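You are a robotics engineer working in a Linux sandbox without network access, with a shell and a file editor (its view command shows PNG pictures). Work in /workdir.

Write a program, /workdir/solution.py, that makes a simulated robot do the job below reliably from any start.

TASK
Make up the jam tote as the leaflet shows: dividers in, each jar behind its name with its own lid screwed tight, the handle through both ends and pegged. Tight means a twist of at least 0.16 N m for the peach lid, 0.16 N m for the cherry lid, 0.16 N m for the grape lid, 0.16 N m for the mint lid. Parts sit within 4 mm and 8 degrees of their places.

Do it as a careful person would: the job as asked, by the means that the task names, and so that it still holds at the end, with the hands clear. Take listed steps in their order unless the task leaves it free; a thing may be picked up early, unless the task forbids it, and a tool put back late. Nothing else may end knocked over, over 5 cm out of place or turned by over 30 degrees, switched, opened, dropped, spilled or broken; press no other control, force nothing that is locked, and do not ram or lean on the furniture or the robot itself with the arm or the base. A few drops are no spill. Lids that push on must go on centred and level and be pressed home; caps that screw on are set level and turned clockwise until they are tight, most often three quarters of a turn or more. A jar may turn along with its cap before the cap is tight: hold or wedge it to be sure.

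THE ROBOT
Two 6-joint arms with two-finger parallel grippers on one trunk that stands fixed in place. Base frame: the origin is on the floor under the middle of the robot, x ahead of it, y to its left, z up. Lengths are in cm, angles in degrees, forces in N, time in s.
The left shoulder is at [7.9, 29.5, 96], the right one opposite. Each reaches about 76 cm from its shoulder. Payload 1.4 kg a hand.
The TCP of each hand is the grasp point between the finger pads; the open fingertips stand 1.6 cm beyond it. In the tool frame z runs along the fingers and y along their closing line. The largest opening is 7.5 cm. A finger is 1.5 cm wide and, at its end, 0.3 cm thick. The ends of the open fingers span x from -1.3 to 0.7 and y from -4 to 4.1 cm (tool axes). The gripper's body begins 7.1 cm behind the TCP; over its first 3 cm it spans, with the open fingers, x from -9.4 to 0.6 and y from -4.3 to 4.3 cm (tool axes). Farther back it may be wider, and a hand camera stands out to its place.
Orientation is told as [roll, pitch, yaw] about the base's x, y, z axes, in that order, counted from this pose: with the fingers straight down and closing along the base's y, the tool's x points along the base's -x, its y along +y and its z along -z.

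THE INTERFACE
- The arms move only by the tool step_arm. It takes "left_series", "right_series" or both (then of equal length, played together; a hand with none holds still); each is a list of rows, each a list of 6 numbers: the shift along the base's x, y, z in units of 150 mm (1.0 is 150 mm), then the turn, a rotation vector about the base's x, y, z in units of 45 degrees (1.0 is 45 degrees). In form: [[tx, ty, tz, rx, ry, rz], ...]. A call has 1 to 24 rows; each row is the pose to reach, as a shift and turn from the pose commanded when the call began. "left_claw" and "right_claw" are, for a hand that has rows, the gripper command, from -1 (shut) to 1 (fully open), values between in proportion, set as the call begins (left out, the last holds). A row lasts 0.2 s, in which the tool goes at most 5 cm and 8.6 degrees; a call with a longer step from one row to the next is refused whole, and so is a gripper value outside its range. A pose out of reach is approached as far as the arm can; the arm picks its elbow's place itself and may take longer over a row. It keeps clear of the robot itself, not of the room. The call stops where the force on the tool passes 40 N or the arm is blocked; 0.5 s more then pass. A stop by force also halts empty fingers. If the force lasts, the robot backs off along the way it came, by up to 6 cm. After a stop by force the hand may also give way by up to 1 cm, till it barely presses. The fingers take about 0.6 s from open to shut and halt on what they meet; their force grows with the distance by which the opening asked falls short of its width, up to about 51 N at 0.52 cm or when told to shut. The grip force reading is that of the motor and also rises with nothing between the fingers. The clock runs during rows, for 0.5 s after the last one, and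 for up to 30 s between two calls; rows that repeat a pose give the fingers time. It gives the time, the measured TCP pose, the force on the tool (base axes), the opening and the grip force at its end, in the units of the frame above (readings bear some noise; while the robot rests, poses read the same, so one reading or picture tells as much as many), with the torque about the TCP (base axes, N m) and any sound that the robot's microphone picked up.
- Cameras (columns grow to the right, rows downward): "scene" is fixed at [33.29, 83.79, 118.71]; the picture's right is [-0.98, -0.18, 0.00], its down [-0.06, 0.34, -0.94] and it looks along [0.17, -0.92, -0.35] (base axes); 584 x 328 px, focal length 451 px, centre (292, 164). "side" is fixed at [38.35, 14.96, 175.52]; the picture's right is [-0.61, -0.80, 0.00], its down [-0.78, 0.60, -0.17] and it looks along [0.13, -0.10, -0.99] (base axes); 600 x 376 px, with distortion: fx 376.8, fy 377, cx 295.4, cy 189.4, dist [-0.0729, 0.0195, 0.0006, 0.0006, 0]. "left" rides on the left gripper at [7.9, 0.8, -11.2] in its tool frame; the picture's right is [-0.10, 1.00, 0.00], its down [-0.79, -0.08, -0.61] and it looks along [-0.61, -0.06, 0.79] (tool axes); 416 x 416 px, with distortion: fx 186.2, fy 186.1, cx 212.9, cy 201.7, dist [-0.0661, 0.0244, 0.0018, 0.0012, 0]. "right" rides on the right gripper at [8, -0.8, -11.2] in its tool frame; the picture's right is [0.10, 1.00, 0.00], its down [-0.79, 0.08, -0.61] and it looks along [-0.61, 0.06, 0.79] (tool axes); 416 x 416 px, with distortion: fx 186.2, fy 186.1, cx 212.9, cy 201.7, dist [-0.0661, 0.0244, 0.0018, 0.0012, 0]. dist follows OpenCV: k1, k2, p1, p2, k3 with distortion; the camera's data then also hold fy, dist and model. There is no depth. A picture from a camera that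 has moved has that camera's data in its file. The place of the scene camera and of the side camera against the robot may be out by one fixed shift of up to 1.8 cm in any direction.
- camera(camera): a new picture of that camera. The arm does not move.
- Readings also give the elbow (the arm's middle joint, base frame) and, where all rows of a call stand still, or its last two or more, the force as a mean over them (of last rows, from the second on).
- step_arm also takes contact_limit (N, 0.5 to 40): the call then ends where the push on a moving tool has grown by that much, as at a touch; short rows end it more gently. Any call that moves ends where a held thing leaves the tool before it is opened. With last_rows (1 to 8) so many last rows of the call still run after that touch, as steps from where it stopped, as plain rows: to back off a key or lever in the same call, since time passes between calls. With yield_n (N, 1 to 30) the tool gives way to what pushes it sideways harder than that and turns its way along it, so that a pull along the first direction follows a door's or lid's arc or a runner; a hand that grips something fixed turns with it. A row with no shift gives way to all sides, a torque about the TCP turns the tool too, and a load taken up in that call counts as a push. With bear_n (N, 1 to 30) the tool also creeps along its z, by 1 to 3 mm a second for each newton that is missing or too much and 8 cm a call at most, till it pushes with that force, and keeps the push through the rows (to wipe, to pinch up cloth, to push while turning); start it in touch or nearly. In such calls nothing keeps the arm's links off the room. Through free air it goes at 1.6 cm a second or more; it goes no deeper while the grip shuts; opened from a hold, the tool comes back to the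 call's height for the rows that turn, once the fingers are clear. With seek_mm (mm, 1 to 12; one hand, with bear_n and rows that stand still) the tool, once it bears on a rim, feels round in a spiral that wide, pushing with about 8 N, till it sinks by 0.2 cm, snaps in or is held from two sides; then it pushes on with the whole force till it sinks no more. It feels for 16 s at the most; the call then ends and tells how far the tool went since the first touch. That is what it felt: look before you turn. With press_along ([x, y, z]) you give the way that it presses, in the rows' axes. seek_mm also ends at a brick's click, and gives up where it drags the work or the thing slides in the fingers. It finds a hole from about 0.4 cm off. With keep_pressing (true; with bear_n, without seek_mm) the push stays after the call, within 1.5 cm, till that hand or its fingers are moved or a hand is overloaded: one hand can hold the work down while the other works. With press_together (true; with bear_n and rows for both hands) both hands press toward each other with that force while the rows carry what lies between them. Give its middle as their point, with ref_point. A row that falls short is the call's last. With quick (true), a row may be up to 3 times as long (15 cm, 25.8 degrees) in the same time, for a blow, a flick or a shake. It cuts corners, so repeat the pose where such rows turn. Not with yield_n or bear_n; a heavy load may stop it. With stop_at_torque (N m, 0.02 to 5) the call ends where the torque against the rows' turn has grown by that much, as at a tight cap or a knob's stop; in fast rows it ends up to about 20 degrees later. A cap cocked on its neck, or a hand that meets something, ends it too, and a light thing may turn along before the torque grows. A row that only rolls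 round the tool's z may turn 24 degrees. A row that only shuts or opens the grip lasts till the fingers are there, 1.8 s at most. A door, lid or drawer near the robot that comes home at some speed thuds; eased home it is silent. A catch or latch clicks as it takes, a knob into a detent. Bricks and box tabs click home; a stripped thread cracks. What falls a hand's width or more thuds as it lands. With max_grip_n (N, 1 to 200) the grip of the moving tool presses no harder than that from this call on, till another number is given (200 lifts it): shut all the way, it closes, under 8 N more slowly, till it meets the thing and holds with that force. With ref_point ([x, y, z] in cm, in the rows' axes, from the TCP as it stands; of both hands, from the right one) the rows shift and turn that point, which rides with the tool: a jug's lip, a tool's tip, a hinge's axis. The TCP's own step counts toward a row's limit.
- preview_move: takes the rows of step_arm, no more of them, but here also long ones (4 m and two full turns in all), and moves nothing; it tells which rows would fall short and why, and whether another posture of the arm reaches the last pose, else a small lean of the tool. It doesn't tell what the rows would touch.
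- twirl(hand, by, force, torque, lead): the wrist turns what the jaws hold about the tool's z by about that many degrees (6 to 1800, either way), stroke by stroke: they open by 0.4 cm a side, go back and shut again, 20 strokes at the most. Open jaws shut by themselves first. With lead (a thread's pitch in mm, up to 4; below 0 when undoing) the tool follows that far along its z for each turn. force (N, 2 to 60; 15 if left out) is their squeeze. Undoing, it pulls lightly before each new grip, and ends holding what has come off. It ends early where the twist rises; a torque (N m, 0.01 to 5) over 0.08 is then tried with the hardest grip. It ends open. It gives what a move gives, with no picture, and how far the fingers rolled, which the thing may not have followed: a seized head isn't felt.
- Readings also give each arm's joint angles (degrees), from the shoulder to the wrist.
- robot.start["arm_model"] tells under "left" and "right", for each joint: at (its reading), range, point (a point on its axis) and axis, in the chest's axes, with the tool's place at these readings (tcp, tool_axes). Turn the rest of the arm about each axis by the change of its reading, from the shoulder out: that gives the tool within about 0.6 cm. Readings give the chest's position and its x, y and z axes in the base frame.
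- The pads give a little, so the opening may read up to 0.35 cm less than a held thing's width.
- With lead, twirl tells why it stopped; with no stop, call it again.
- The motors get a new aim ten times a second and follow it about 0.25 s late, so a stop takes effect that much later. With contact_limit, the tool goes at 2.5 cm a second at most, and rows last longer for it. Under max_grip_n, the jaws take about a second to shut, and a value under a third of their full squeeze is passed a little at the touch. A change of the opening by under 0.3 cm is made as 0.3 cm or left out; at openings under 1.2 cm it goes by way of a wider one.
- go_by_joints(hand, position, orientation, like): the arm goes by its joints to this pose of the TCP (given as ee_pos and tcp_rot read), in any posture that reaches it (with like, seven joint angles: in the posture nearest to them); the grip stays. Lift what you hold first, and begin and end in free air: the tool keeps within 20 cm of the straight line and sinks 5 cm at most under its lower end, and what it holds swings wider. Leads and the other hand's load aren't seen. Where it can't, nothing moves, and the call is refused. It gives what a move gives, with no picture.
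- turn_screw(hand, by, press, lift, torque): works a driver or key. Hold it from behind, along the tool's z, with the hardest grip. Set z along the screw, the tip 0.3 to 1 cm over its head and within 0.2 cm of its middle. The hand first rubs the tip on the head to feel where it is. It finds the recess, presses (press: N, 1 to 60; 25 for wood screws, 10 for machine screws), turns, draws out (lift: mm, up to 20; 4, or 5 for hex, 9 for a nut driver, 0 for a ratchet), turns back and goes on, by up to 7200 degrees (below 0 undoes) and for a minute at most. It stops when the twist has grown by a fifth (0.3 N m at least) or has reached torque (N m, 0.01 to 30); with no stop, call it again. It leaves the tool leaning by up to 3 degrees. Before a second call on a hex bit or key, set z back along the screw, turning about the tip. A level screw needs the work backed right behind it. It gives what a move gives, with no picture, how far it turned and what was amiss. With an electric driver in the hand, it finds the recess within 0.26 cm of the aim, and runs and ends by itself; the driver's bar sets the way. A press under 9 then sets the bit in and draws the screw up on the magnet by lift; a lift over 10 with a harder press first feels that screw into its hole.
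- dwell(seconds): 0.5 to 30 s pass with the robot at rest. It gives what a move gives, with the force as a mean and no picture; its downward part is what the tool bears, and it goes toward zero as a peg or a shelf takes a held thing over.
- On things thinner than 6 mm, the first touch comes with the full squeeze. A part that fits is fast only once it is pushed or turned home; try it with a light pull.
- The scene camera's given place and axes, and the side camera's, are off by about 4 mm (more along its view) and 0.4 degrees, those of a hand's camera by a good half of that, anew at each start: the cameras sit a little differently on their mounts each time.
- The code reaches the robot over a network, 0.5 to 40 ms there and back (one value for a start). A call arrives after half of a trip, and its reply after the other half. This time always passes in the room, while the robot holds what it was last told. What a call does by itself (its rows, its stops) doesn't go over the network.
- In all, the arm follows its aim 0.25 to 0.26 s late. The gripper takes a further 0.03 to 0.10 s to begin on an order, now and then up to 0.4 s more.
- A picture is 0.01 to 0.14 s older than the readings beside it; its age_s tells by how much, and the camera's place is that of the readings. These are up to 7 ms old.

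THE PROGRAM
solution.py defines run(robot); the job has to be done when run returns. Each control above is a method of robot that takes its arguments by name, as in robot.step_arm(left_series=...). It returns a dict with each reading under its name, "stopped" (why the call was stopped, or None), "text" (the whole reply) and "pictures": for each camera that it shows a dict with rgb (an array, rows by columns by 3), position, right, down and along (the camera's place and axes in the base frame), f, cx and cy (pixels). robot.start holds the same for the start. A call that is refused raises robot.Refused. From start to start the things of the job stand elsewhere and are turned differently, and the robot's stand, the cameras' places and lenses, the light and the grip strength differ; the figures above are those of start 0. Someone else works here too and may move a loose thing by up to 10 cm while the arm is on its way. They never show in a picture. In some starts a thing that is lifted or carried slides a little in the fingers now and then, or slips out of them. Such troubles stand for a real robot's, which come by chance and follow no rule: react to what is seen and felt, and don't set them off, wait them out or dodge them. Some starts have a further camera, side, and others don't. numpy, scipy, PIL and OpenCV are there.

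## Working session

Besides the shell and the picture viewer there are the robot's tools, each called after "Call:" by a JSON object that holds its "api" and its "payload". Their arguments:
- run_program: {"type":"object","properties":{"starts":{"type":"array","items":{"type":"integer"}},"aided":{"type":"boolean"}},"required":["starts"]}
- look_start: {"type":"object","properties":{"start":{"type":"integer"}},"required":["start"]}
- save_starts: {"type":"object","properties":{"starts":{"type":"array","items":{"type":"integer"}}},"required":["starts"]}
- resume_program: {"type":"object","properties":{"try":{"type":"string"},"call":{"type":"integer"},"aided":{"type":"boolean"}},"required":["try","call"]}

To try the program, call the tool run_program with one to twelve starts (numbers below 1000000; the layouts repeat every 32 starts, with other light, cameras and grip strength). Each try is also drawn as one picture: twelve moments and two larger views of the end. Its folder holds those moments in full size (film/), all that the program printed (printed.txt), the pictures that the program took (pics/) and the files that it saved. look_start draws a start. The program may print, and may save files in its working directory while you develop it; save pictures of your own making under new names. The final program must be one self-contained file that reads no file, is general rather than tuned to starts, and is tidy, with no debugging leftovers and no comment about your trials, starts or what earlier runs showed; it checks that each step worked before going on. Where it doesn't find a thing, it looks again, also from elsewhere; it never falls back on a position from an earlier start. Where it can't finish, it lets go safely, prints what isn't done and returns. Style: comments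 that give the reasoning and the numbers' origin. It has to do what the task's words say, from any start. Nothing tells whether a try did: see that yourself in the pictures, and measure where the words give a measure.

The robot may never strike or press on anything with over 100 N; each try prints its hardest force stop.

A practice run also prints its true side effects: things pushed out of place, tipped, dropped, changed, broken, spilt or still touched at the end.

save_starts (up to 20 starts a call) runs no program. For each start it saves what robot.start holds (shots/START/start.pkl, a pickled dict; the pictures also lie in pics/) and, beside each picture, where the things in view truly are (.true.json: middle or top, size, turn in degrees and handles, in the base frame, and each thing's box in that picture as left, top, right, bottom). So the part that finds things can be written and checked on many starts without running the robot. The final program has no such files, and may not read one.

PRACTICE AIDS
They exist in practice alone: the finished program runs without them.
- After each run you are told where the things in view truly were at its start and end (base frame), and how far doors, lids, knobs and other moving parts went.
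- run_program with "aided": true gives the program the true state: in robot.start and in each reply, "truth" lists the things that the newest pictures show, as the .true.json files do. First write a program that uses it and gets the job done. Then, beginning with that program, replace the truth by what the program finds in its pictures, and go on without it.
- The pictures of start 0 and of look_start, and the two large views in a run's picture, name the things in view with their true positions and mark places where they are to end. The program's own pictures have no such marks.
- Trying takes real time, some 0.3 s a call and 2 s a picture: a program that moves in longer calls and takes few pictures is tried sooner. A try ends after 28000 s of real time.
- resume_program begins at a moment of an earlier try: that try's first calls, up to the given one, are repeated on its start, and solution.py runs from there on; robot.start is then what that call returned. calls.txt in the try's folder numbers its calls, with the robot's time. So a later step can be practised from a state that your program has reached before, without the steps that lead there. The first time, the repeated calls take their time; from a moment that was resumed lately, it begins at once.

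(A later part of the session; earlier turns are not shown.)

```bash
cd /workdir && for s in 0 13; do echo == $s; grep "\] C" runs/042_start$s/dev.txt | cut -c1-190; done
```

```text
== 0
[51] C0 rel -43.0 jar -90.0 [53.0, 23.1] z 80.0
[60] C run rel -125.0 jar -98.0 [52.9, 23.0] z 79.9
[70] C run rel 177.0 jar -109.0 [53.0, 23.0] z 79.9
[79] C run rel 123.0 jar -115.0 [52.9, 22.9] z 79.8
[88] C 30.0 55 F [0.4 0.2 6.5] M [ 0.13 -0.01 -0.04] lag6 0.00 rel 118.0 jar -115.0 [52.9, 23.0] z 79.8
[90] C end rel 118.0 jar -115.0 [52.9, 22.9] z 79.8
[100] C 23.0 55 F [ 0.8 -0.3 15.8] M [0.12 0.08 0.06] lag6 1.97 rel 114.0 jar -115.0 [52.9, 22.9] z 79.8
[102] C 23.0 52 F [ 0.1  0.  14.5] M [ 0.04 -0.02  0.07] lag6 2.05 rel 112.0 jar -116.0 [52.9, 22.9] z 79.8
[104] C 23.0 49 F [ 0.3 -0.6 13.7] M [ 0.04 -0.02  0.03] lag6 2.18 rel 109.0 jar -116.0 [52.9, 22.9] z 79.8
[106] C 23.0 46 F [-0.5  0.4 14.4] M [ 0.02 -0.05  0.04] lag6 1.97 rel 106.0 jar -116.0 [52.9, 22.9] z 79.8
[108] C 23.0 43 F [ 0.  -0.1 14.1] M [ 0.03 -0.03  0.06] lag6 2.06 rel 103.0 jar -116.0 [52.9, 22.9] z 79.8
[110] C 23.0 40 F [ 0.1  0.6 14.1] M [ 0.05 -0.01  0.07] lag6 1.74 rel 100.0 jar -116.0 [52.9, 22.9] z 79.8
[112] C 23.0 37 F [-0.8 -0.6 15.1] M [ 0.06 -0.09  0.05] lag6 1.51 rel 97.0 jar -116.0 [52.9, 22.9] z 79.8
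[114] C 23.0 34 F [-1.4  0.2 14.5] M [ 0.05 -0.07  0.05] lag6 1.70 rel 94.0 jar -116.0 [52.9, 22.9] z 79.8
[116] C 23.0 31 F [-0.6 -0.6 13.5] M [ 0.04 -0.08  0.07] lag6 1.59 rel 91.0 jar -116.0 [52.9, 22.9] z 79.8
[118] C 23.0 28 F [-0.6 -0.1 13.3] M [ 0.06 -0.09  0.09] lag6 1.81 rel 89.0 jar -117.0 [52.9, 22.9] z 79.8
[120] C 23.0 25 F [-1.7  0.3 14.3] M [ 0.06 -0.14  0.01] lag6 1.67 rel 86.0 jar -117.0 [52.9, 22.9] z 79.8
[122] C 23.0 22 F [-0.2 -0.9 13.5] M [ 0.06 -0.13  0.08] lag6 1.55 rel 83.0 jar -117.0 [52.9, 22.9] z 79.8
[124] C 23.0 19 F [-1.3  0.3 13.4] M [ 0.02 -0.2   0.06] lag6 1.85 rel 80.0 jar -117.0 [52.9, 22.9] z 79.7
[126] C 23.0 16 F [-1.8  0.4 14.5] M [ 0.02 -0.16  0.05] lag6 1.76 rel 77.0 jar -117.0 [52.9, 22.9] z 79.7
[128] C 23.0 13 F [-0.9 -0.3 14.1] M [ 0.03 -0.16  0.09] lag6 1.60 rel 74.0 jar -117.0 [52.9, 22.9] z 79.7
[130] C 23.0 10 F [-1.8  0.1 13.9] M [ 0.06 -0.18  0.12] lag6 1.77 rel 72.0 jar -118.0 [52.9, 22.9] z 79.7
[132] C 23.0 7 F [-0.5 -0.4 15.2] M [-0.02 -0.13  0.16] lag6 2.07 rel 70.0 jar -118.0 [52.9, 22.9] z 79.7
[134] C 23.0 4 F [ 0.   0.2 14.2] M [ 0.   -0.11  0.2 ] lag6 2.14 rel 68.0 jar -119.0 [52.9, 22.9] z 79.7
[136] C 23.0 1 F [-0.5 -1.  14.2] M [ 0.03 -0.15  0.19] lag6 2.17 rel 65.0 jar -119.0 [52.9, 22.9] z 79.7
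[138] C 23.0 -2 F [-0.3  0.5 14.9] M [-0.03 -0.13  0.22] lag6 2.41 rel 63.0 jar -120.0 [52.9, 23.0] z 79.7
[140] C 23.0 -5 F [-0.8  0.2 14.2] M [-0.01 -0.1   0.22] lag6 2.77 rel 61.0 jar -121.0 [52.9, 23.0] z 79.7
[142] C 23.0 -8 F [-0.4  0.6 13.8] M [ 0.03 -0.08  0.26] lag6 2.62 rel 60.0 jar -123.0 [52.9, 23.0] z 79.7
[144] C 23.0 -11 F [-1.6  0.2 14.6] M [-0.06 -0.08  0.23] lag6 2.84 rel 59.0 jar -125.0 [53.0, 23.0] z 79.7
[146] C 23.0 -14 F [ 1.8 -1.2 13.7] M [ 0.   -0.14  0.27] lag6 2.88 rel 59.0 jar -127.0 [53.0, 23.0] z 79.7
[148] C 23.0 -17 F [ 1.2  0.1 14.5] M [-0.03 -0.11  0.19] lag6 2.89 rel 58.0 jar -129.0 [53.0, 23.0] z 79.7
[150] C 23.0 -20 F [ 1.2  0.4 15.7] M [-0.07 -0.09  0.25] lag6 3.09 rel 58.0 jar -132.0 [53.0, 23.0] z 79.7
[152] C 23.0 -23 F [ 1.3  0.5 15.1] M [ 0.   -0.04  0.26] lag6 3.01 rel 58.0 jar -135.0 [53.0, 23.0] z 79.7
[154] C 23.0 -26 F [ 3.1  0.6 15.1] M [ 0.03 -0.05  0.27] lag6 3.09 rel 57.0 jar -137.0 [53.0, 22.9] z 79.7
[156] C 23.0 -29 F [ 1.5 -0.5 16.1] M [ 0.01 -0.07  0.3 ] lag6 2.98 rel 57.0 jar -140.0 [52.9, 22.9] z 79.7
[158] C 23.0 -32 F [ 1.7  0.2 15.6] M [ 0.02 -0.12  0.29] lag6 3.21 rel 57.0 jar -143.0 [52.9, 22.9] z 79.7
[160] C 23.0 -35 F [ 0.5  0.5 16.5] M [ 0.01 -0.09  0.26] lag6 3.09 rel 57.0 jar -146.0 [52.9, 22.9] z 79.7
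[163] C end rel 56.0 jar -148.0 [52.7, 22.9] z 79.7
== 13
[50] C0 rel 40.0 jar -85.0 [53.9, 24.6] z 80.0
[59] C run rel -48.0 jar -87.0 [53.9, 24.6] z 79.9
[69] C run rel -109.0 jar -96.0 [53.7, 24.4] z 79.9
[78] C run rel -154.0 jar -111.0 [53.4, 24.1] z 79.8
[89] C 22.0 55 F [-0.2  0.  23. ] M [0.2  0.11 0.07] lag6 1.45 rel -158.0 jar -114.0 [53.4, 23.9] z 79.8
[91] C 22.0 52 F [ 3.1 -0.5 18.9] M [0.17 0.28 0.07] lag6 1.61 rel -160.0 jar -115.0 [53.4, 23.9] z 79.8
[93] C 22.0 49 F [ 0.6 -0.3 14.4] M [0.18 0.13 0.05] lag6 2.18 rel -162.0 jar -115.0 [53.4, 23.9] z 79.8
[95] C 22.0 46 F [-0.7 -1.4 13.7] M [0.19 0.13 0.03] lag6 1.90 rel -165.0 jar -115.0 [53.4, 23.9] z 79.8
[97] C 22.0 43 F [ 0.3 -0.7 14.5] M [0.19 0.12 0.05] lag6 1.87 rel -167.0 jar -116.0 [53.4, 23.9] z 79.8
[99] C 22.0 40 F [-0.2 -1.9 14.2] M [0.21 0.09 0.04] lag6 1.85 rel -170.0 jar -116.0 [53.4, 23.9] z 79.8
[101] C 22.0 37 F [-0.2 -1.1 13.1] M [0.16 0.03 0.04] lag6 1.93 rel -172.0 jar -117.0 [53.4, 23.9] z 79.8
[103] C 22.0 34 F [ 3.3 -1.2 17.1] M [0.16 0.19 0.06] lag6 1.71 rel -176.0 jar -117.0 [53.4, 23.9] z 79.8
[105] C 22.0 31 F [ 1.1 -0.3 13.3] M [0.19 0.04 0.1 ] lag6 1.69 rel -178.0 jar -117.0 [53.4, 23.9] z 79.8
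[107] C 22.0 28 F [ 1.6 -1.3 16.2] M [0.27 0.09 0.02] lag6 1.34 rel 178.0 jar -117.0 [53.3, 23.9] z 79.8
[109] C 22.0 25 F [ 0.5 -1.  13.8] M [0.2  0.01 0.08] lag6 1.96 rel 177.0 jar -118.0 [53.3, 23.9] z 79.8
[111] C 22.0 22 F [ 0.8 -1.1 12.9] M [0.18 0.04 0.05] lag6 1.92 rel 174.0 jar -118.0 [53.3, 23.9] z 79.8
[113] C 22.0 19 F [ 0.6  0.3 16. ] M [0.11 0.16 0.07] lag6 1.37 rel 170.0 jar -118.0 [53.3, 23.9] z 79.8
[115] C 22.0 16 F [ 0.4 -0.9 12.6] M [0.06 0.05 0.06] lag6 2.10 rel 168.0 jar -118.0 [53.3, 23.9] z 79.8
[117] C 22.0 13 F [ 2.  -1.  13.8] M [0.14 0.04 0.05] lag6 1.73 rel 166.0 jar -119.0 [53.3, 23.9] z 79.8
[119] C 22.0 10 F [ 1.5 -0.5 16. ] M [0.23 0.   0.08] lag6 1.42 rel 162.0 jar -119.0 [53.3, 23.9] z 79.8
[121] C 22.0 7 F [ 1.8 -1.8 16.4] M [0.24 0.05 0.07] lag6 1.64 rel 160.0 jar -119.0 [53.3, 24.0] z 79.8
[123] C 22.0 4 F [ 1.7 -1.  16.9] M [0.19 0.04 0.07] lag6 1.59 rel 156.0 jar -119.0 [53.3, 23.9] z 79.7
[125] C 22.0 1 F [ 2.8 -0.7 16. ] M [0.16 0.04 0.1 ] lag6 1.91 rel 155.0 jar -120.0 [53.3, 23.9] z 79.7
[127] C 22.0 -2 F [ 2.3 -0.8 16.2] M [0.16 0.   0.12] lag6 2.06 rel 152.0 jar -120.0 [53.3, 23.9] z 79.7
[129] C 22.0 -5 F [ 1.1 -0.5 16.9] M [0.19 0.01 0.15] lag6 2.26 rel 150.0 jar -121.0 [53.3, 24.0] z 79.7
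[131] C 22.0 -8 F [ 1.7 -1.7 16.6] M [0.13 0.01 0.19] lag6 2.39 rel 147.0 jar -121.0 [53.3, 24.0] z 79.7
[133] C 22.0 -11 F [ 1.9 -0.5 16.9] M [ 0.23 -0.02  0.18] lag6 2.46 rel 145.0 jar -122.0 [53.3, 24.0] z 79.7
[135] C 22.0 -14 F [ 2.2 -2.3 17.5] M [0.27 0.01 0.17] lag6 2.49 rel 145.0 jar -125.0 [53.2, 24.0] z 79.7
[137] C 22.0 -17 F [-0.1 -0.3 21.2] M [ 0.16 -0.12  0.27] lag6 2.69 rel 145.0 jar -127.0 [53.1, 24.0] z 79.7
[139] C 22.0 -20 F [-0.5 -0.8 14.2] M [ 0.11 -0.21  0.18] lag6 2.71 rel 144.0 jar -129.0 [53.1, 24.0] z 79.7
[141] C 22.0 -23 F [-0.8  0.2 14.4] M [ 0.08 -0.17  0.22] lag6 2.81 rel 144.0 jar -132.0 [53.1, 24.0] z 79.7
[143] C 22.0 -26 F [ 2.2  0.  15.6] M [ 0.11 -0.16  0.24] lag6 2.76 rel 143.0 jar -134.0 [53.0, 24.1] z 79.7
[145] C 22.0 -29 F [ 0.3 -0.2 16. ] M [ 0.09 -0.15  0.22] lag6 2.85 rel 143.0 jar -137.0 [53.0, 24.1] z 79.7
[147] C 22.0 -32 F [ 0.   0.  16.8] M [ 0.08 -0.16  0.23] lag6 2.60 rel 143.0 jar -140.0 [53.0, 24.2] z 79.7
[149] C 22.0 -35 F [-1.3  0.1 16.4] M [ 0.07 -0.11  0.25] lag6 2.86 rel 142.0 jar -142.0 [53.0, 24.2] z 79.7
[152] C end rel 142.0 jar -145.0 [53.1, 24.1] z 79.7
```

```bash
cd /workdir && cat src/60_arm.py && ls runs/042_start2 | head -30
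```

```text
# ---------------------------------------------------------------- the arms
# Two things are learnt on the way: where the hand truly is for given readings (from pictures), and
# by how much each joint trails its command (from readings). The first guesses are typical values
# measured on this kind of arm.

STIFFNESS = np.array([80, 80, 80, 10, 10, 10]) * DEG  # N m per degree of lag
PLAY = np.array([0.21, 0.06, 0.04, 0.04, 0.1, 0.05])  # degrees by which a link trails its motor
ROW_UNITS = np.array([15] * 3 + [45 * DEG] * 3)
WRIST = np.array([0, 0, 0, 1, 1, 1], bool)


class Trouble(Exception):
    """A step did not work out."""


class NoWay(Trouble):
    """An arm cannot get past the things or the other arm."""


class Filter:
    """A Kalman filter, from (name, first guess, sigma) blocks."""

    def __init__(self, *blocks):
        self.sigma = np.concatenate([sigma for _, _, sigma in blocks]).astype(float)
        self.x = np.concatenate([np.broadcast_to(x, len(sigma)) for _, x, sigma in blocks]).astype(float)
        self.P = np.diag(self.sigma ** 2)
        ends = np.cumsum([len(sigma) for _, _, sigma in blocks])
        self.at = {name: slice(end - len(sigma), end) for (name, _, sigma), end in zip(blocks, ends)}

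    def __getitem__(self, name):
        return self.x[self.at[name]]

    def fade(self, name, keep):
        """Forgets part of a block that holds only nearby."""
        k = np.ones(len(self.x))
        k[self.at[name]] = keep
        self.x *= k
        self.P = k[:, None] * self.P * k + np.diag((1 - k * k) * self.sigma ** 2)

    def observe(self, H, value, noise):
        S = H @ self.P @ H.T + noise
        miss = value - H @ self.x
        S += np.diag(np.maximum((miss / 2.5) ** 2 - np.diag(S), 0))  # outliers count for less
        gain = np.linalg.solve(S, H @ self.P).T
        self.x += gain @ miss
        self.P -= gain @ H @ self.P


class Arm:
    """One arm in the world frame, which is the board's. q holds the links' angles as read."""

    def __init__(self, robot, side):
        self.robot, self.side, self.sign = robot, side, 1 if side == "left" else -1
        self.base = np.eye(4)  # the robot's base in the world, set once the board is found
        self.kin = Kinematics(robot.start, side)
        self.other = self.held = None
        self.shut = False
        self.pinch = 0.0  # the opening at which the held thing was taken
        self.forget()
        self.lags = Filter(("weight", 0, (0.01, 0.02, 0.03, 0.1, 0.1, 0.01)),
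                           ("friction", (0.45, 0.6, 0.7, 0.95, 0.8, 0.88) + PLAY, (0.1, 0.25, 0.25, 0.2, 0.15, 0.1)),
                           ("payload", 0, [0.15]), ("load", (0, 0.1, 0.1, 0.15, 0, 0), (0.01, 0.02, 0.04, 0.08, 0.01, 0.01)),
                           ("rising", 0, (0.08, 0.15, 0.18, 0.18, 0.14, 0.14)), ("falling", 0, (0.08, 0.15, 0.18, 0.18, 0.14, 0.14)))
        self.command = self.tool_in(robot.start)
        self.q = self.kin.solve(self.command)[0]
        self.way = np.zeros(6)  # each joint's last direction
        self.adrift = True  # the commanded pose is not known exactly
        self.lens = Picture(robot.start["pictures"][side])
        self.mount = inv(self.command) @ self.lens.told  # the camera in the tool frame
        self.read(robot.start)

    def tool_in(self, reply):
        R = Rotation.from_euler("xyz", reply[self.side + "_tcp_rot"], degrees=True).as_matrix()
        return pose(reply[self.side + "_ee_pos"], R @ FINGERS_DOWN)

    def read(self, reply):
        self.gap, self.angles = reply[self.side + "_finger_gap"], reply[self.side + "_joint angles"]
        self.force, self.torque = (np.array(reply[self.side + name]) for name in ("_ft_force", "_wrist_torque"))
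        motors = self.kin.solve(self.tool_in(reply))[0]
        q = motors - PLAY * np.clip((self.kin.solve(self.command)[0] - motors) / 0.4, -1, 1)
        moved = np.abs(q - self.q)
        self.errors.fade("local", np.exp(-moved.sum() / 80))
        for name in ("rising", "falling"):
            self.lags.fade(name, np.exp(-moved / 25 - moved.sum() / 400))
        self.q = q

    # -- where the hand truly is

    def forget(self):
        self.errors = Filter(("offset", 0, [2.8] * 6),
                             ("sag", (0, 0.02, 0.07, 0.31, 0.7, 0), (0.01, 0.03, 0.04, 0.1, 0.2, 0.01)),
                             ("local", 0, (0.06, 0.05, 0.06, 0.12, 0.12, 0.12)),
                             ("base", 0, [1.0] * 3 + [0.7 * DEG] * 3),
                             ("tool", 0, [0.08] * 3 + [0.15 * DEG] * 3))

    def ends(self):
        """The robot's base in the world, and the true tool in the nominal one."""
        base, tool = self.errors["base"], self.errors["tool"]
        return (self.base @ shifted(about(self.kin.base, exp_rot(base[3:])), base[:3]),
                pose(tool[:3], exp_rot(tool[3:])))

    def bend(self, q):
        return self.errors["offset"] + self.errors["local"] + self.errors["sag"] * self.kin.gravity(q)

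    def chain(self, q):
        """The true tool pose, joint places and joint axes for readings q."""
        base, tool = self.ends()
        T, points, axes = self.kin.chain(q + self.bend(q))
        return base @ T @ tool, apply(base, points), axes @ base[:3, :3].T

    def pose(self, q):
        return self.chain(q)[0]

    @property
    def T(self):
        return self.pose(self.q)

    def solve(self, T):
        """The readings at which the tool is truly at T, and their leeway to the limits."""
        base, tool = self.ends()
        true, short = self.kin.solve(inv(base) @ T @ inv(tool))
        q = true - self.bend(true - self.bend(true))
        return q, np.where(short > 0, -90.0, self.kin.leeway(q))

    def jacobian(self, q):
        return both(self.ends()[0]) @ self.kin.jacobian(q + self.bend(q))

    def doubt(self):
        """The hand's pose as an unknown for a match."""
        J, T = self.jacobian(self.q), self.T
        base = both(self.base)
        base[:3, 3:] = np.cross(self.base[:3, :3].T, T[:3, 3] - apply(self.ends()[0], self.kin.base)).T
        H = np.hstack([J, J * self.kin.gravity(self.q), J, base, both(T)])
        spread = np.linalg.cholesky(H @ self.errors.P @ H.T + np.diag([0.015] * 3 + [0.03 * DEG] * 3) ** 2)
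        free = Free(T[:3, 3], spread)
        free.gain = self.errors.P @ np.linalg.solve(spread, H).T
        return free

    def learn(self, free):
        """Takes over what a match found out about the hand's pose."""
        found = free.motion() @ self.T
        left = np.linalg.solve(free.spread, np.linalg.solve(free.spread, free.cov).T)
        step = free.gain @ free.z
        self.errors.x += step
        self.errors.P += np.diag((0.05 * step) ** 2) - free.gain @ (np.eye(6) - left) @ free.gain.T
        # The rest is a bending under load or the error of linearising, and holds only here.
        self.errors["local"][:] += np.linalg.solve(self.jacobian(self.q), twist(self.T, found))

    # -- moving

    def lag_terms(self, q, way):
        weight = self.kin.gravity(q)
        per_newton = np.zeros(6)
        if self.held:
            J, lever = self.kin.jacobian(q), self.kin.pose(q)[:3, :3] @ apply(self.held.local, self.held.shape.middle)
            per_newton = (J[2] + np.cross(J[3:].T, lever)[:, 2]) * 0.01 / DEG / STIFFNESS
        return np.column_stack([np.diag(weight), np.diag(way), per_newton, np.diag(way * np.abs(weight)),
                                np.diag(way > 0), np.diag(way < 0)])

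    def lag(self, q, way):
        return self.lag_terms(q, way) @ self.lags.x

    def noise(self, q):
        """The covariance with which moving joints miss their aims. The controller's own error is in
        the tool's pose, so a straight elbow magnifies it in the joints."""
        spread = np.linalg.solve(self.kin.jacobian(q), np.diag([0.05] * 3 + [0.09 * DEG] * 3))
        return spread @ spread.T + np.diag([0.04, 0.06, 0.06, 0.08, 0.08, 0.08]) ** 2

    def anchor(self):
        """Rows count from the commanded pose, which no reading tells after a stop. A move by joints
        to where the arm rests makes it known again."""
        command = self.kin.pose(self.kin.within(self.q + self.lag(self.q, np.zeros(6))))
        angles = Rotation.from_matrix(command[:3, :3] @ FINGERS_DOWN).as_euler("xyz", degrees=True)
        try:
            self.reply = self.robot.go_by_joints(hand=self.side, position=command[:3, 3].tolist(),
                                                 orientation=angles.tolist(), like=list(self.angles))
        except self.robot.Refused:
            return
        self.command, self.way, self.adrift = command, np.zeros(6), bool(self.reply["stopped"])
        self.read(self.reply)

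    def send(self, commands, **options):
        """Plays commanded joint angles, with rows put in wherever a step would be too long."""
        path, last, pace = [], self.kin.solve(self.command)[0], 3 if options.get("quick") else 1
        for c in self.kin.within(commands):
            step = twist(self.kin.pose(last), self.kin.pose(c))
            n = int(max(norm(step[:3]) / 4.4, norm(step[3:]) / (7.5 * DEG), np.abs(c - last).max() / 9) / pace) + 1
            path += list(self.kin.pose(np.linspace(last, c, n + 1)[1:]))
            last = c
        while path:
            part, path = path[:24], path[24:]
            rows = [(twist(self.command, T) / ROW_UNITS).tolist() for T in part]
            try:
                reply = self.robot.step_arm(**{self.side + "_series": rows}, **options)
            except self.robot.Refused as reason:
                raise Trouble(f"a move was refused: {reason}")
            self.command = part[-1]
            lost = reply["stopped"] or "out of reach" in reply["text"]
            for arm in (self, self.other) if lost else ():  # the controller now aims at about where they are
                arm.command, arm.adrift = arm.tool_in(reply), True
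            self.read(reply)
            self.other.read(reply)
            if lost:
                break
        self.reply = reply
        return not lost

    def follow(self, path, push=None, joints=None, free=True, hold=1, **options):
        """Moves through joint angles, each command leading by the joint's lag. `push` is a wrench
        (N, N m) to exert, or one for each row; `joints` are those that may move, and `free` says
        that the hand meets nothing, so that the lags can be learnt."""
        if self.adrift:
            self.anchor()
        start, resting = self.q, self.kin.solve(self.command)[0]
        pushes = np.broadcast_to(0 if push is None else push, (len(path), 6)) * [0.01, 0.01, 0.01, 1, 1, 1] / DEG
        path = np.vstack([start, path])
        moves = np.ptp(path, axis=0) > 0.08 if joints is None else joints
        way, turned, commands = self.way.copy(), start.copy(), []
        for before, q, wrench in zip(path, path[1:], pushes):
            now = np.where(moves & (np.abs(q - before) > 1e-3), np.sign(q - before), way)
            turned = np.where(now != way, before, turned)
            way = now
            lead = self.lag(q, way) + self.jacobian(q).T @ wrench * (1 / STIFFNESS + self.errors["sag"])
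            for at in (q,) if commands else (before, q):  # the first row takes up the slack
                commands.append(np.where(moves | (push is not None), at + lead, resting))
        done = self.send(commands + commands[-1:] * hold, **options)
        self.way = way
        self.check_load()
        went = (self.q - turned) * way
        k = moves & (went > 0.2) & ((path[-1] - turned) * way > 0.7)  # shorter moves end within the friction
        if free and push is None and k.any() and not self.adrift:
            self.lags.observe(self.lag_terms(self.q, way)[k], (commands[-1] - self.q)[k], self.noise(self.q)[np.ix_(k, k)])
        return done

    def check_load(self):
        if self.held and ("left the tool" in (self.reply["stopped"] or "") or self.gap < 0.6 * self.pinch):
            raise Trouble(f"the {self.held.name} slipped out")

    def carry_on(self, goal):
        """Adds a move to the standing command. Joints that go on the way they came then start together."""
        commands = self.kin.solve(self.command)[0] + self.line(goal, 0.5) - self.q
        self.send([*commands, commands[-1]])
        self.check_load()

    def line(self, goal, step=1.0, point=(0, 0, 0)):
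        """Joint angles that take the tool to a pose, or as far toward it as the arm reaches, while
        a point of the tool goes straight."""
        shift = pose(point)
        start = self.T @ shift
        x = twist(start, goal @ shift)
        n = int(max(norm(x[:3]) / step, norm(x[3:]) / (3 * step * DEG)) + 1.5)
        q, leeway = self.solve(np.array([twisted(start, u * x) @ inv(shift) for u in eased(n)]))
        within = np.logical_and.accumulate(leeway > min(self.kin.leeway(self.q), 0) - 3)
        return q[within] if within[0] else self.q[None]

    def grip(self, gap, rows=4):
        """Opens to a gap, or shuts fully when it is 0."""
        here, self.shut = self.kin.solve(self.command)[0], gap == 0
        self.send([here] * rows, max_grip_n=200, **{self.side + "_claw": 2 * gap / WIDEST - 1})

    def picture(self):
        return Picture(self.robot.camera(camera=self.side)["pictures"][self.side])


def eased(n):
    """n shares of a way, from the first step to the end, that start and stop gently."""
    u = np.arange(1, n + 1) / n
    return 1 - (1 - u) ** 2.3 * (1 + 1.6 * u)


def both(T):
    """Turns a twist by a pose's rotation."""
    return np.kron(np.eye(2), T[:3, :3])
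calls.txt
dev.txt
film
film.png
look0007.jpg
look0009.jpg
look0010.jpg
look0012.jpg
look0015.jpg
look0018.jpg
look0023.jpg
look0027.jpg
look0040.jpg
look0044.jpg
look0047.jpg
look0054.jpg
look0058.jpg
look0067.jpg
look0070.jpg
look0073.jpg
look0081.jpg
look0085.jpg
look0094.jpg
look0097.jpg
look0100.jpg
look0107.jpg
look0115.jpg
look0121.jpg
look0130.jpg
look0134.jpg
```

```bash
cd /workdir && grep -n "blocked" runs/042_start2/calls.txt | head -3 | cut -c1-900; grep -n "blocked" runs/042_start2/moves.txt | head -3 | cut -c1-900; cat tools/hook.py
```

```text
# ---- dev hooks (never part of the final program)
import pickle, time, traceback, builtins
np.set_printoptions(suppress=True, linewidth=200, precision=2)
_log = open('dev.txt', 'w'); _N = [0, 0]; _W = [None]
def dev(*a): builtins.print('[%d]' % _N[0], *a, file=_log, flush=True)
def print(*a, **k):
    dev('PRINT', *a); builtins.print(*a, **k)
    if str(a[0]).startswith('Trouble'): save_state('trouble', True); truth(_W[0], '')
_TW = np.array([1, 1, 1, 57.3, 57.3, 57.3])
class _Robot:
    def __init__(s, r): s.r = r; s.start = r.start; s.Refused = r.Refused; s.truth = None
    def __getattr__(s, n):
        def call(**k):
            o = getattr(s.r, n)(**k); _N[0] += 1
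            if o.get('stopped'): dev('STOPPED', o['stopped'])
            extra = [l for l in o['text'].split('\n') if n != 'camera' and ('reach' in l or not l.startswith(('left', 'right', 'clock', 'chest', 'truth', 'stop')))]
            if extra: dev('TEXT', extra)
            if n == 'camera' and o.get('truth'): s.truth = o['truth']
            return o
        return call
def _draw(m, k, scale=2):
    pic = m.views[k][0].what; im = cv2.resize(pic.rgb.astype(np.uint8), None, fx=scale, fy=scale, interpolation=cv2.INTER_CUBIC)
    n = np.cumsum([0] + [len(e.owner) for e in m.edges])
    for p, h in zip(m.edges[k].pixels, m.hit[n[k]:n[k + 1]]):
        cv2.circle(im, tuple(np.round(((p + .5) * scale - .5) * 4).astype(int)), 2, (0, 255, 0) if h > .4 else (255, 0, 255), -1, cv2.LINE_AA, 2)
    return im[:300 * scale]
_look = World.look
def _look2(self, *arms, focus=(), **k):
    T0 = [a.T for a in arms]; F0 = [t.T for t in focus]; t0 = time.process_time()
    ok = _look(self, *arms, focus=focus, **k); m = self.match; m.linearise()
    if not ok: dev('look FAILED'); return ok
    cv2.imwrite('look%04d.jpg' % _N[0], np.hstack([_draw(m, i) for i in range(len(arms))])[..., ::-1], [1, 88])
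    dev('look', ok, '%.1fs' % (time.process_time() - t0), *['%s %.2f/%d %s' % (a.side[0], *m.support(view=i), twist(T, a.T)[:3]) for i, (a, T) in enumerate(zip(arms, T0))],
        *['| %s %.2f/%d %s' % (t.name, *t.support, twist(T, t.T) * _TW) for t, T in zip(focus, F0)])
    return ok
World.look = _look2
def _wrap(name, after=None):
    f = globals()[name]
    def g(*a, **k):
        n0 = _N[0]; t0 = time.process_time()
        try: r = f(*a, **k)
        except Trouble as e: dev(name, 'TROUBLE', e); raise
        dev(name, 'calls', _N[0] - n0, '%.1fs' % (time.process_time() - t0), after(r, *a, **k) if after else '')
        return r
    globals()[name] = g
def _ct(T): return 'at %s course %.0f tilt %.0f' % (T[:3, 3], heading(np.cross(T[:3, 1], EZ)), angle(T[:3, 2], -EZ))
_wrap('settle', lambda r, w, arm, goal, point, *a, **k: (r, twist(arm.T @ pose(point), goal @ pose(point)) * _TW))
_wrap('travel', lambda r, w, arm, T, **k: '%s %s q %s err %s' % (arm.side, _ct(T), arm.q.round(), twist(arm.T, T)[:3]))
_wrap('pick', lambda r, w, arm, thing, *a, **k: '%s %s gap %.2f' % (arm.side, thing.name, arm.gap))
for _n in ('set_in', 'survey', 'recover', 'put_down'): _wrap(_n)
_wrap('press_home', lambda r, arm, T, *a, **k: (r, twist(T, arm.held.T) * _TW))
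_init = World.__init__
def _init2(self, robot): _init(self, robot); _W[0] = self
World.__init__ = _init2
def save_state(tag, views=False):
    import copy
    w = _W[0]; r = w.robot; keep = (w.views, getattr(w, 'match', None)); w.views, w.match, w.robot = [], None, None
    for p, c, h in keep[0][-4:] * views: p = copy.copy(p); p.rgb = p.rgb.astype(np.uint8); w.views.append((p, c, h))
    for a in w.arms: a.robot = None; a.lens.rgb = None; a.reply = {'stopped': getattr(a, 'reply', {}).get('stopped'), 'text': ''}
    import copyreg, io
    shapes = {id(v): k for k, v in _shapes().items()}
    class P(pickle.Pickler):
        def persistent_id(s, o):
            if isinstance(o, Shape): return shapes[id(o)]
            if isinstance(o, type) and o.__name__ in _CLS and o is globals()[o.__name__]: return 'cls:' + o.__name__
    with open('state_%04d_%s.pkl' % (_N[0], tag), 'wb') as f: P(f).dump(w)
    w.views, w.match = keep; w.robot = r
    for a in w.arms: a.robot = r
    dev('STATE', tag)
_CLS = ('World', 'Arm', 'Thing', 'Filter', 'Kinematics', 'Picture')
def _shapes(): return dict(TOTE=TOTE, BAR=BAR, PALM=PALM, F1=FINGERS[1], F2=FINGERS[-1], DIVIDER=DIVIDER, PEG=PEG, GLASS=GLASS, **{'J' + k: v for k, v in JARS.items()}, **{'L' + k: v for k, v in LIDS.items()})
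def load_state(data, robot):
    import io
    class U(pickle.Unpickler):
        def persistent_load(s, k): return globals()[k[4:]] if k.startswith('cls:') else _shapes()[k]
    w = U(io.BytesIO(data)).load(); w.robot = robot; _W[0] = w
    for a in w.arms: a.robot = robot; a.__dict__.setdefault('shut', False); a.pinch = a.pinch[0] if isinstance(getattr(a, 'pinch', 0), tuple) else getattr(a, 'pinch', 0)
    for p, _, _ in w.views: p.rgb = p.rgb.astype(np.float32)
    for t in w.things:
        for k, v in dict(last=None, astray=False, handled=False, rest=None, weight=0.3, tightened=0.0, missed=False, shunned=[]).items(): t.__dict__.setdefault(k, v)
        if hasattr(t, 'play') and t.play.ndim == 1: t.play = np.diag(t.play ** 2)
    for a in w.arms:
        if not hasattr(a.kin, 'stops'): a.kin.stops = np.array([a.kin.low, a.kin.high]); a.kin.stops[0, 2] = 10
    return w
_run = run
def truth(w, key):
    dev('TRUTH', *['%s %s yaw %s tilt %s;' % (t['name'], t.get('centre'), t.get('yaw'), t.get('tilt')) for t in w.robot.truth or [] if key in t['name'] or t['name'] == 'wooden tote'])
def run(robot):
    try:
        if 'STATE' in globals():
            import base64, zlib
            _N[0] = STATE[0]; r = _Robot(robot); w = load_state(zlib.decompress(base64.b64decode(STATE[1])), r); work(w); finish(w)
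        else: _run(_Robot(robot))
    except Exception: dev(traceback.format_exc()); builtins.print(traceback.format_exc()[-400:])
    try: save_state('end')
    except Exception: dev(traceback.format_exc())
def rel(world, f):
    t = {t['name']: t for t in world.robot.truth or []}
    j, l = t.get(f + ' jam jar'), t.get(f + ' lid')
    if j and l: return 'REL %s %s %s %s %s %s' % (wrap(l['yaw'] - j['yaw']), j['yaw'], j['centre'], l['centre'][2], l['tilt'], [(x['centre'], x['yaw']) for n, x in t.items() if 'tote' in n and 'leaf' not in n])
_log2 = open('moves.txt', 'w'); _follow = Arm.follow
def _follow2(self, path, push=None, joints=None, **k):
    q0 = self.q.copy(); T0 = self.T; r = _follow(self, path, push=push, joints=joints, **k); goal = np.array(path)[-1]
    builtins.print('[%d]' % _N[0], self.side[0], 'q', self.q.round(1), 'asked', goal - q0, 'first', np.array(path)[0] - q0, 'miss', self.q - goal, 'j', ''.join(map(str, joints * 1)) if joints is not None else '-', 'xyz miss', twist(self.pose(goal), self.T)[:3], 'F', self.force, file=_log2, flush=True)
    return r
Arm.follow = _follow2
```

```bash
cd /workdir && awk -F'[][]' '$2>=86 && $2<=96 || $2>=146 && $2<=156' runs/042_start13/moves.txt | cut -c1-260; grep -n "STOPPED\|TEXT" runs/042_start0/dev.txt runs/042_start13/dev.txt | cut -c1-400; sed -n 86,92p runs/042_start13/calls.txt | cut -c1-300; grep "STOPPED\|TEXT" runs/042_start2/dev.txt | head -3 | cut -c1-500
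```

```text
[87] l q [ -5.7 -38.7  54.7  72.   -9.3 -89.3] asked [ 0.16 -0.25  0.48 -0.54  0.39  0.66] first [ 0.16 -0.22  0.42 -0.15  0.39 -1.36] miss [-0.18 -0.68  1.94 -1.76 -0.41 -0.39] j - xyz miss [-0.1  -0.01 -0.3 ] F [ 2.3 -0.1 18.7]
[88] l q [ -5.6 -37.3  52.6  73.1  -9.1 -86.6] asked [ 0.17  0.63 -1.85  1.18  0.43  3.43] first [ 0.17  0.63 -1.85  1.18  0.43  3.43] miss [-0.1   0.76 -0.21 -0.06 -0.25 -0.65] j - xyz miss [-0.   -0.01 -0.51] F [-0.2  0.  23. ]
[90] l q [ -5.6 -38.1  53.7  71.8  -9.1 -83.7] asked [ 0.09 -0.81  0.31 -0.53  0.3   3.68] first [ 0.09 -0.81  0.31 -0.53  0.3   3.68] miss [-0.04  0.01  0.78 -0.78 -0.26 -0.81] j - xyz miss [-0.03  0.04 -0.35] F [ 3.1 -0.5 18.9]
[92] l q [ -5.6 -38.1  53.6  71.7  -9.  -81.2] asked [ 0.03 -0.06 -0.69  0.2   0.34  3.84] first [ 0.03 -0.06 -0.69  0.2   0.34  3.84] miss [-0.08  0.07  0.55 -0.31 -0.26 -1.39] j - xyz miss [-0.08  0.   -0.3 ] F [ 0.6 -0.3 14.4]
[94] l q [ -5.6 -38.2  53.8  70.8  -8.9 -77.9] asked [ 0.06 -0.12 -0.46 -0.26  0.36  4.41] first [ 0.06 -0.12 -0.46 -0.26  0.36  4.41] miss [-0.04  0.04  0.65 -0.62 -0.23 -1.11] j - xyz miss [-0.01  0.02 -0.31] F [-0.7 -1.4 13.7]
[96] l q [ -5.6 -38.1  53.7  70.4  -8.7 -74.9] asked [ 0.02 -0.08 -0.56  0.05  0.36  4.13] first [ 0.02 -0.08 -0.56  0.05  0.36  4.13] miss [ 0.01  0.13  0.5  -0.5  -0.16 -1.09] j - xyz miss [-0.01  0.04 -0.32] F [ 0.3 -0.7 14.5]
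[146] l q [ -6.7 -38.6  54.9  62.7   0.8  -2.1] asked [-0.07 -0.46 -0.01 -0.18  1.08  4.99] first [-0.07 -0.46 -0.01 -0.18  1.08  4.99] miss [ 0.1   0.45  0.07  0.16 -0.47 -1.85] j - xyz miss [-0.2   0.11 -0.38] F [ 0.   0.  16.8]
[148] l q [ -6.7 -38.6  55.   62.6   1.3   0.5] asked [-0.16 -0.47 -0.05 -0.16  0.99  4.74] first [-0.16 -0.47 -0.05 -0.16  0.99  4.74] miss [ 0.15  0.42  0.16  0.05 -0.49 -2.11] j - xyz miss [-0.2   0.13 -0.39] F [-1.3  0.1 16.4]
[150] l q [ -6.7 -38.9  54.5  63.    1.9   2.9] asked [-0.15 -0.42 -0.16 -0.05  0.49  2.11] first [-0.15 -0.42 -0.16 -0.05  0.49  2.11] miss [ 0.12  0.18 -0.35  0.47  0.1   0.22] j - xyz miss [-0.04  0.09  0.01] F [ 0.  -0.2 -1.7]
[153] l q [ -6.7 -40.7  49.9  69.2   2.    3. ] asked [ 0.01 -1.98 -4.56  6.53  0.    0.01] first [ 0.   -0.49 -0.83  1.32  0.    0.  ] miss [ 0.    0.28 -0.06  0.01  0.08  0.01] j - xyz miss [-0.03 -0.02 -0.19] F [ 0.4  0.2 -0.6]
[154] l q [  7.2 -92.8  84.9  82.1   5.5  16.4] asked [ 14.08 -52.51  35.42  12.64   3.49  13.41] first [ 0.91 -3.39  2.29  0.82  0.23  0.87] miss [-0.13  0.32 -0.46  0.22 -0.05  0.05] j - xyz miss [ 0.11 -0.03  0.07] F [ 2.2 -0.2  0.6]
[155] r q [ -3.  -91.2  84.6  83.1  -4.9 -11.5] asked [-47.93 -34.05  -0.6   70.38  12.17  16.64] first [-1.9  -1.35 -0.02  2.79  0.48  0.66] miss [-0.08 -0.09  0.15 -0.33  0.1   0.02] j - xyz miss [ 0.07 -0.07 -0.02] F [ 0.7  0.9 -0.2]
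runs/042_start0/dev.txt:37:[87] STOPPED stopped in row 2 (left hand): the arm was blocked; the commanded pose is now the measured one
86 157.0 s step_arm
87 158.3 s step_arm
88 159.2 s step_arm
89 159.2 s camera
90 160.1 s step_arm
91 160.1 s camera
92 161.0 s step_arm
[242] STOPPED stopped in row 7 (left hand): the arm was blocked; the commanded pose is now the measured one
[253] STOPPED stopped in row 7 (left hand): the arm was blocked; the commanded pose is now the measured one
[262] STOPPED stopped in row 7 (left hand): the arm was blocked; the commanded pose is now the measured one
```

```bash
cd /workdir && grep -n -B3 -A3 "STOPPED" runs/042_start11/dev.txt | cut -c1-260; grep -n -B8 -A3 "PRINT Trouble" runs/042_start6/dev.txt | cut -c1-260;  grep -n -B14 -A3 "PRINT Trouble" runs/042_start8/dev.txt | cut -c1-260
```

```text
74-[125] look True 0.3s l 0.84/1108 [0.08 0.02 0.05] | grape jar 0.77/113 [ 0.   -0.05 -0.01 -0.01 -0.06 -0.  ]
75-[128] look True 0.2s l 0.79/869 [0.01 0.01 0.01] | grape jar 0.71/69 [ 0.02 -0.   -0.   -0.01 -0.01 -0.  ]
76-[130] settle calls 2 0.0s (True, array([-0.15, -0.16, -0.  , -0.01, -0.14,  0.07]))
77:[131] STOPPED stopped in row 2 (left hand): the force on the tool passed its limit at 40 N (the readings are from after the stop); the commanded pose is now the measured one
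78-[133] pick calls 11 1.6s left grape jar gap 3.64
79-[134] travel calls 1 1.9s left at [-0.42 -2.37 14.3 ] course -45 tilt 51 q [-35. -45.  60.  21.   7.   8.] err [-0.06 -0.03 -0.17]
80-[135] look True 0.3s l 0.88/1300 [0.02 0.01 0.04] | tote 0.90/580 [ 0.02 -0.01 -0.    0.    0.01  0.03] | grape jar 0.71/97 [ 0.04 -0.14  0.54  0.22  1.3   0.1 ]
73-[133] press_home calls 1 0.0s (np.True_, array([-0.11,  0.03,  0.05, -0.18,  0.25,  0.04]))
74-[137] look True 0.6s l 0.84/1578 [ 0.02 -0.    0.01] r 0.85/799 [-0.02 -0.01 -0.02] | mint jar 0.00/0 [-0.04 -0.06 -0.    0.02 -0.07 -0.02] | mint lid 0.72/70 [-0.07 -0.1  -0.02 -0.43  0.34 -0.02]
75-[137] STATE set-the-mint-lid-on
76-[139] travel calls 1 0.0s right at [-22.2 -28.8  26.2] course 10 tilt 15 q [ -7. -92.  85.  83.  -5. -16.] err [ 0.05  0.13 -0.04]
77-[140] travel calls 1 0.1s left at [-1.64 -6.06 10.36] course -50 tilt 55 q [-37. -40.  64.  11.  12.   3.] err [ 0.07 -0.01  0.02]
78-[141] look True 0.3s l 0.85/1334 [0.03 0.01 0.03] | tote 0.87/740 [-0.03  0.    0.02  0.07  0.15  0.01]
79-[142] travel calls 1 0.0s right at [  4.35 -14.62  16.45] course -77 tilt 25 q [  2. -34.  30.  76. -20.  79.] err [-0.28  0.04 -0.12]
80-[144] look True 0.5s l 0.86/1322 [ 0.01 -0.   -0.03] r 0.90/717 [-0.03  0.03  0.01] | mint jar 0.00/0 [-0.01 -0.01 -0.    0.02  0.08 -0.01] | mint lid 0.64/85 [-0.01 -0.01 -0.    0.03  0.12 -0.01]
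81:[148] PRINT Trouble (screw the mint lid tight): the left hand met something
82-[148] STATE trouble
83-[148] TRUTH divider [55.9, 1.3, 77.0] yaw -91.0 tilt 0; divider [55.9, -9.3, 77.0] yaw -90.0 tilt 0; peach jam jar [62.2, 18.3, 77.4] yaw -177.0 tilt 0; cherry jam jar [45.0, 18.5, 77.4] yaw -90.0 tilt 0; grape jam jar [53.0, 13.0, 77.4] yaw -90.0 tilt 0; m
84-[150] travel calls 1 0.1s left at [-0.37  3.46 11.26] course -0 tilt 34 q [-32. -37.  45.  49. -10. -36.] err [ 0.08 -0.1   0.44]
39-[83] dipped [ 0.1   0.03  3.33 -0.79  0.29  0.29] 3.1999999999999997
40-[84] felt [ 0.05  0.07  3.25  0.07 -0.51 -0.02] 3.1999999999999997
41-[85] felt [ 0.18  0.13  3.2  -0.07 -0.5   0.02] 3.1999999999999997
42-[88] look True 1.3s r 0.79/1428 [-0.   -0.03 -0.04] l 0.81/1194 [ 0.   -0.01 -0.  ] | tote 0.81/1519 [-0.02 -0.01  0.   -0.    0.04 -0.76] | divider 0.45/41 [ 0.02 -0.04 -0.08 -0.34 -0.69  0.03]
43-[92] settle calls 4 0.1s (True, array([ 0.01, -0.06, -0.07, -0.15,  0.05,  0.09]))
44-[93] dipped [ 0.23  0.15  3.31  0.01  0.14 -0.15] 3.1999999999999997
45-[94] felt [ 0.38  0.26  3.28  0.69 -1.22  0.03] 3.1999999999999997
46-[95] felt [ 0.42  0.24  3.31  0.68 -0.93 -0.18] 3.1999999999999997
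47-[98] look True 0.7s r 0.78/1610 [ 0.03 -0.01  0.02] l 0.81/1209 [ 0.   -0.01 -0.  ] | tote 0.81/1643 [-0.03 -0.01  0.    0.02 -0.01  0.01] | divider 0.56/42 [ 0.01  0.01  0.01 -0.17 -0.12  0.54]
48-[102] settle calls 4 0.1s (True, array([-0.04, -0.01, -0.04,  0.78,  0.02,  0.34]))
49-[103] dipped [ 0.07  0.03  3.3  -1.2   0.25  0.09] 3.1999999999999997
50-[104] felt [ 0.37  0.29  3.31  0.62 -0.84 -0.08] 3.1999999999999997
51-[105] felt [ 0.34  0.38  3.31  0.58 -1.06 -0.31] 3.1999999999999997
52-[105] set_in TROUBLE the divider does not go in
53:[105] PRINT Trouble (put the right divider in): the divider does not go in
54-[105] STATE trouble
55-[105] TRUTH divider [55.9, 1.2, 77.0] yaw -91.0 tilt 0; divider [55.6, -9.5, 80.2] yaw -92.0 tilt 2; peach jam jar [61.0, 18.5, 77.4] yaw -90.0 tilt 0; cherry jam jar [46.8, 20.1, 77.4] yaw 71.0 tilt 0; grape jam jar [53.0, 13.0, 77.4] yaw -90.0 tilt 0; min
56-[107] travel calls 1 0.1s left at [ 2.77  8.44 12.58] course -25 tilt 37 q [-23. -39.  45.  47.   8.  -5.] err [ 0.13  0.23 -0.12]
```

```bash
cd /workdir && awk -F'[][]' '$2>=123 && $2<=134' runs/042_start11/moves.txt | cut -c1-240; sed -n 68,78p runs/042_start11/dev.txt | cut -c1-220; awk -F'[][]' '$2>=143 && $2<=149' runs/042_start6/moves.txt | cut -c1-240
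```

```text
[124] l q [-20.9 -63.3 104.1  -3.1  -0.7   1.7] asked [ 15.24 -23.89  46.3  -18.62 -20.61 -14.45] first [ 0.6  -2.24  2.47 -0.05 -1.42 -1.07] miss [-0.27  0.08  0.17 -0.13 -0.17 -0.15] j - xyz miss [-0.14 -0.14 -0.14] F [-0.2 -0.4  0.9]
[126] l q [-20.7 -60.8 105.   -6.5  -0.5   1.8] asked [ 0.04  2.55  0.91 -3.46 -0.03 -0.01] first [ 0.01  0.99  0.39 -1.38 -0.01 -0.  ] miss [ 0.11 -0.01 -0.02  0.03  0.23  0.16] j - xyz miss [0.02 0.03 0.01] F [-0.3 -0.7  0.6]
[127] l q [-20.7 -57.9 105.5  -9.6  -1.1   1.7] asked [-0.07  2.73  0.69 -3.42 -0.25 -0.17] first [-0.03  1.06  0.3  -1.37 -0.1  -0.07] miss [ 0.12  0.11 -0.26  0.34 -0.4   0.01] j - xyz miss [ 0.1   0.2  -0.03] F [0.9 0.1 0.9]
[129] l q [-20.5 -57.1 103.9  -9.4   1.    3.2] asked [ 0.    0.98 -1.95  0.48  2.04  1.49] first [ 0.    0.98 -1.95  0.48  2.04  1.49] miss [ 0.17 -0.15  0.43 -0.29  0.13  0.04] j 011111 xyz miss [-0.09  0.15 -0.04] F [-1.6 -0.2  1.4]
[130] l q [-20.5 -57.6 105.3  -9.8  -0.3   1.9] asked [-0.17 -0.65  1.77 -0.81 -1.43 -1.54] first [-0.09 -0.36  0.98 -0.45 -0.79 -0.85] miss [ 0.24  0.13 -0.37  0.35  0.05  0.22] j 011111 xyz miss [0.16 0.16 0.01] F [ 1.1 -0.5  0.2]
[133] l q [-20.2 -60.6 104.9  -7.7  -0.4   1.7] asked [ 0.01 -2.44 -0.65  3.08  0.01  0.01] first [ 0.   -0.69 -0.16  0.85  0.    0.  ] miss [ 0.18  0.22 -0.28  0.19  0.15  0.09] j - xyz miss [ 0.11  0.09 -0.06] F [ 0.3  0.  -3.9]
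[134] l q [-35.3 -45.2  60.3  21.2   7.3   7.7] asked [-15.26  15.65 -44.85  29.24   7.81   5.91] first [-0.84 -1.7   0.92  1.06 -0.66 -0.43] miss [ 0.07 -0.23  0.22 -0.39 -0.05  0.11] j - xyz miss [0.1  0.04 0.19] F [-3.9  2.5 -0.9]
[117] set_in calls 6 0.7s 
[118] press_home calls 1 0.0s (np.True_, array([ 0.1 , -0.01,  0.01, -0.1 , -0.05,  0.17]))
[122] look True 0.6s l 0.86/1154 [ 0.03  0.02 -0.06] r 0.90/1449 [-0.03 -0.   -0.  ] | tote 0.88/1284 [-0.01  0.02  0.01  0.03  0.08  0.02] | mint jar 0.72/114 [ 0.05  0.06 -0.01  0.17 -0.11  0.02]
[122] verify mint jar [ 0.16  0.03 -0.  ] 0.24782110921912656 (0.7193844921186933, 114)
[122] STATE put-the-mint-jar-behind-its-name
[124] travel calls 1 0.9s left at [-3.62 17.28  9.25] course -20 tilt 50 q [-21. -63. 104.  -3.  -1.   2.] err [0.15 0.15 0.1 ]
[125] look True 0.3s l 0.84/1108 [0.08 0.02 0.05] | grape jar 0.77/113 [ 0.   -0.05 -0.01 -0.01 -0.06 -0.  ]
[128] look True 0.2s l 0.79/869 [0.01 0.01 0.01] | grape jar 0.71/69 [ 0.02 -0.   -0.   -0.01 -0.01 -0.  ]
[130] settle calls 2 0.0s (True, array([-0.15, -0.16, -0.  , -0.01, -0.14,  0.07]))
[131] STOPPED stopped in row 2 (left hand): the force on the tool passed its limit at 40 N (the readings are from after the stop); the commanded pose is now the measured one
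[133] pick calls 11 1.6s left grape jar gap 3.64
[145] l q [-37.3 -36.6  61.5   9.3  11.2   3.2] asked [-0.28  3.26 -1.73 -1.65 -0.35 -0.13] first [-0.11  1.28 -0.64 -0.68 -0.14 -0.05] miss [ 0.11  0.11 -0.22  0.13 -0.14 -0.05] j - xyz miss [ 0.14  0.09 -0.  ] F [-2.4  1.5 -0.3]
[146] l q [-37.5 -33.7  58.9   7.4  10.3   3.1] asked [-0.38  3.3  -1.91 -1.52 -0.21 -0.08] first [-0.15  1.29 -0.71 -0.63 -0.08 -0.03] miss [ 0.12 -0.42 -0.63 -0.39 -0.61 -0.03] j - xyz miss [ 0.62 -0.1   0.99] F [-1.2  2.8  1.7]
[147] l q [-37.5 -33.7  59.    7.1  10.4   3.1] asked [-0.11  0.42  0.63  0.39  0.61  0.03] first [-0.07  0.26  0.41  0.25  0.39  0.02] miss [ 0.11 -0.4  -0.52 -0.67 -0.59 -0.03] j - xyz miss [ 0.63 -0.12  0.97] F [0.4 0.4 4.1]
[148] l q [-37.2 -36.4  61.2   9.1  11.2   3.3] asked [ 0.27 -2.9   2.43  2.19  0.79  0.11] first [ 0.11 -1.17  1.    0.84  0.32  0.04] miss [ 0.07  0.13 -0.28 -0.16  0.06  0.05] j - xyz miss [ 0.16 -0.05  0.1 ] F [ 2.  -0.9 -0.7]
[149] l q [-38.3 -41.   65.    9.4  10.2   2.5] asked [-1.02 -4.62  3.79  0.74 -0.83 -0.61] first [-0.28 -1.31  1.12  0.16 -0.23 -0.17] miss [-0.05  0.02  0.02 -0.5  -0.19 -0.16] j - xyz miss [ 0.1  -0.09  0.11] F [ 2.4 -2.3 -1.2]
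```

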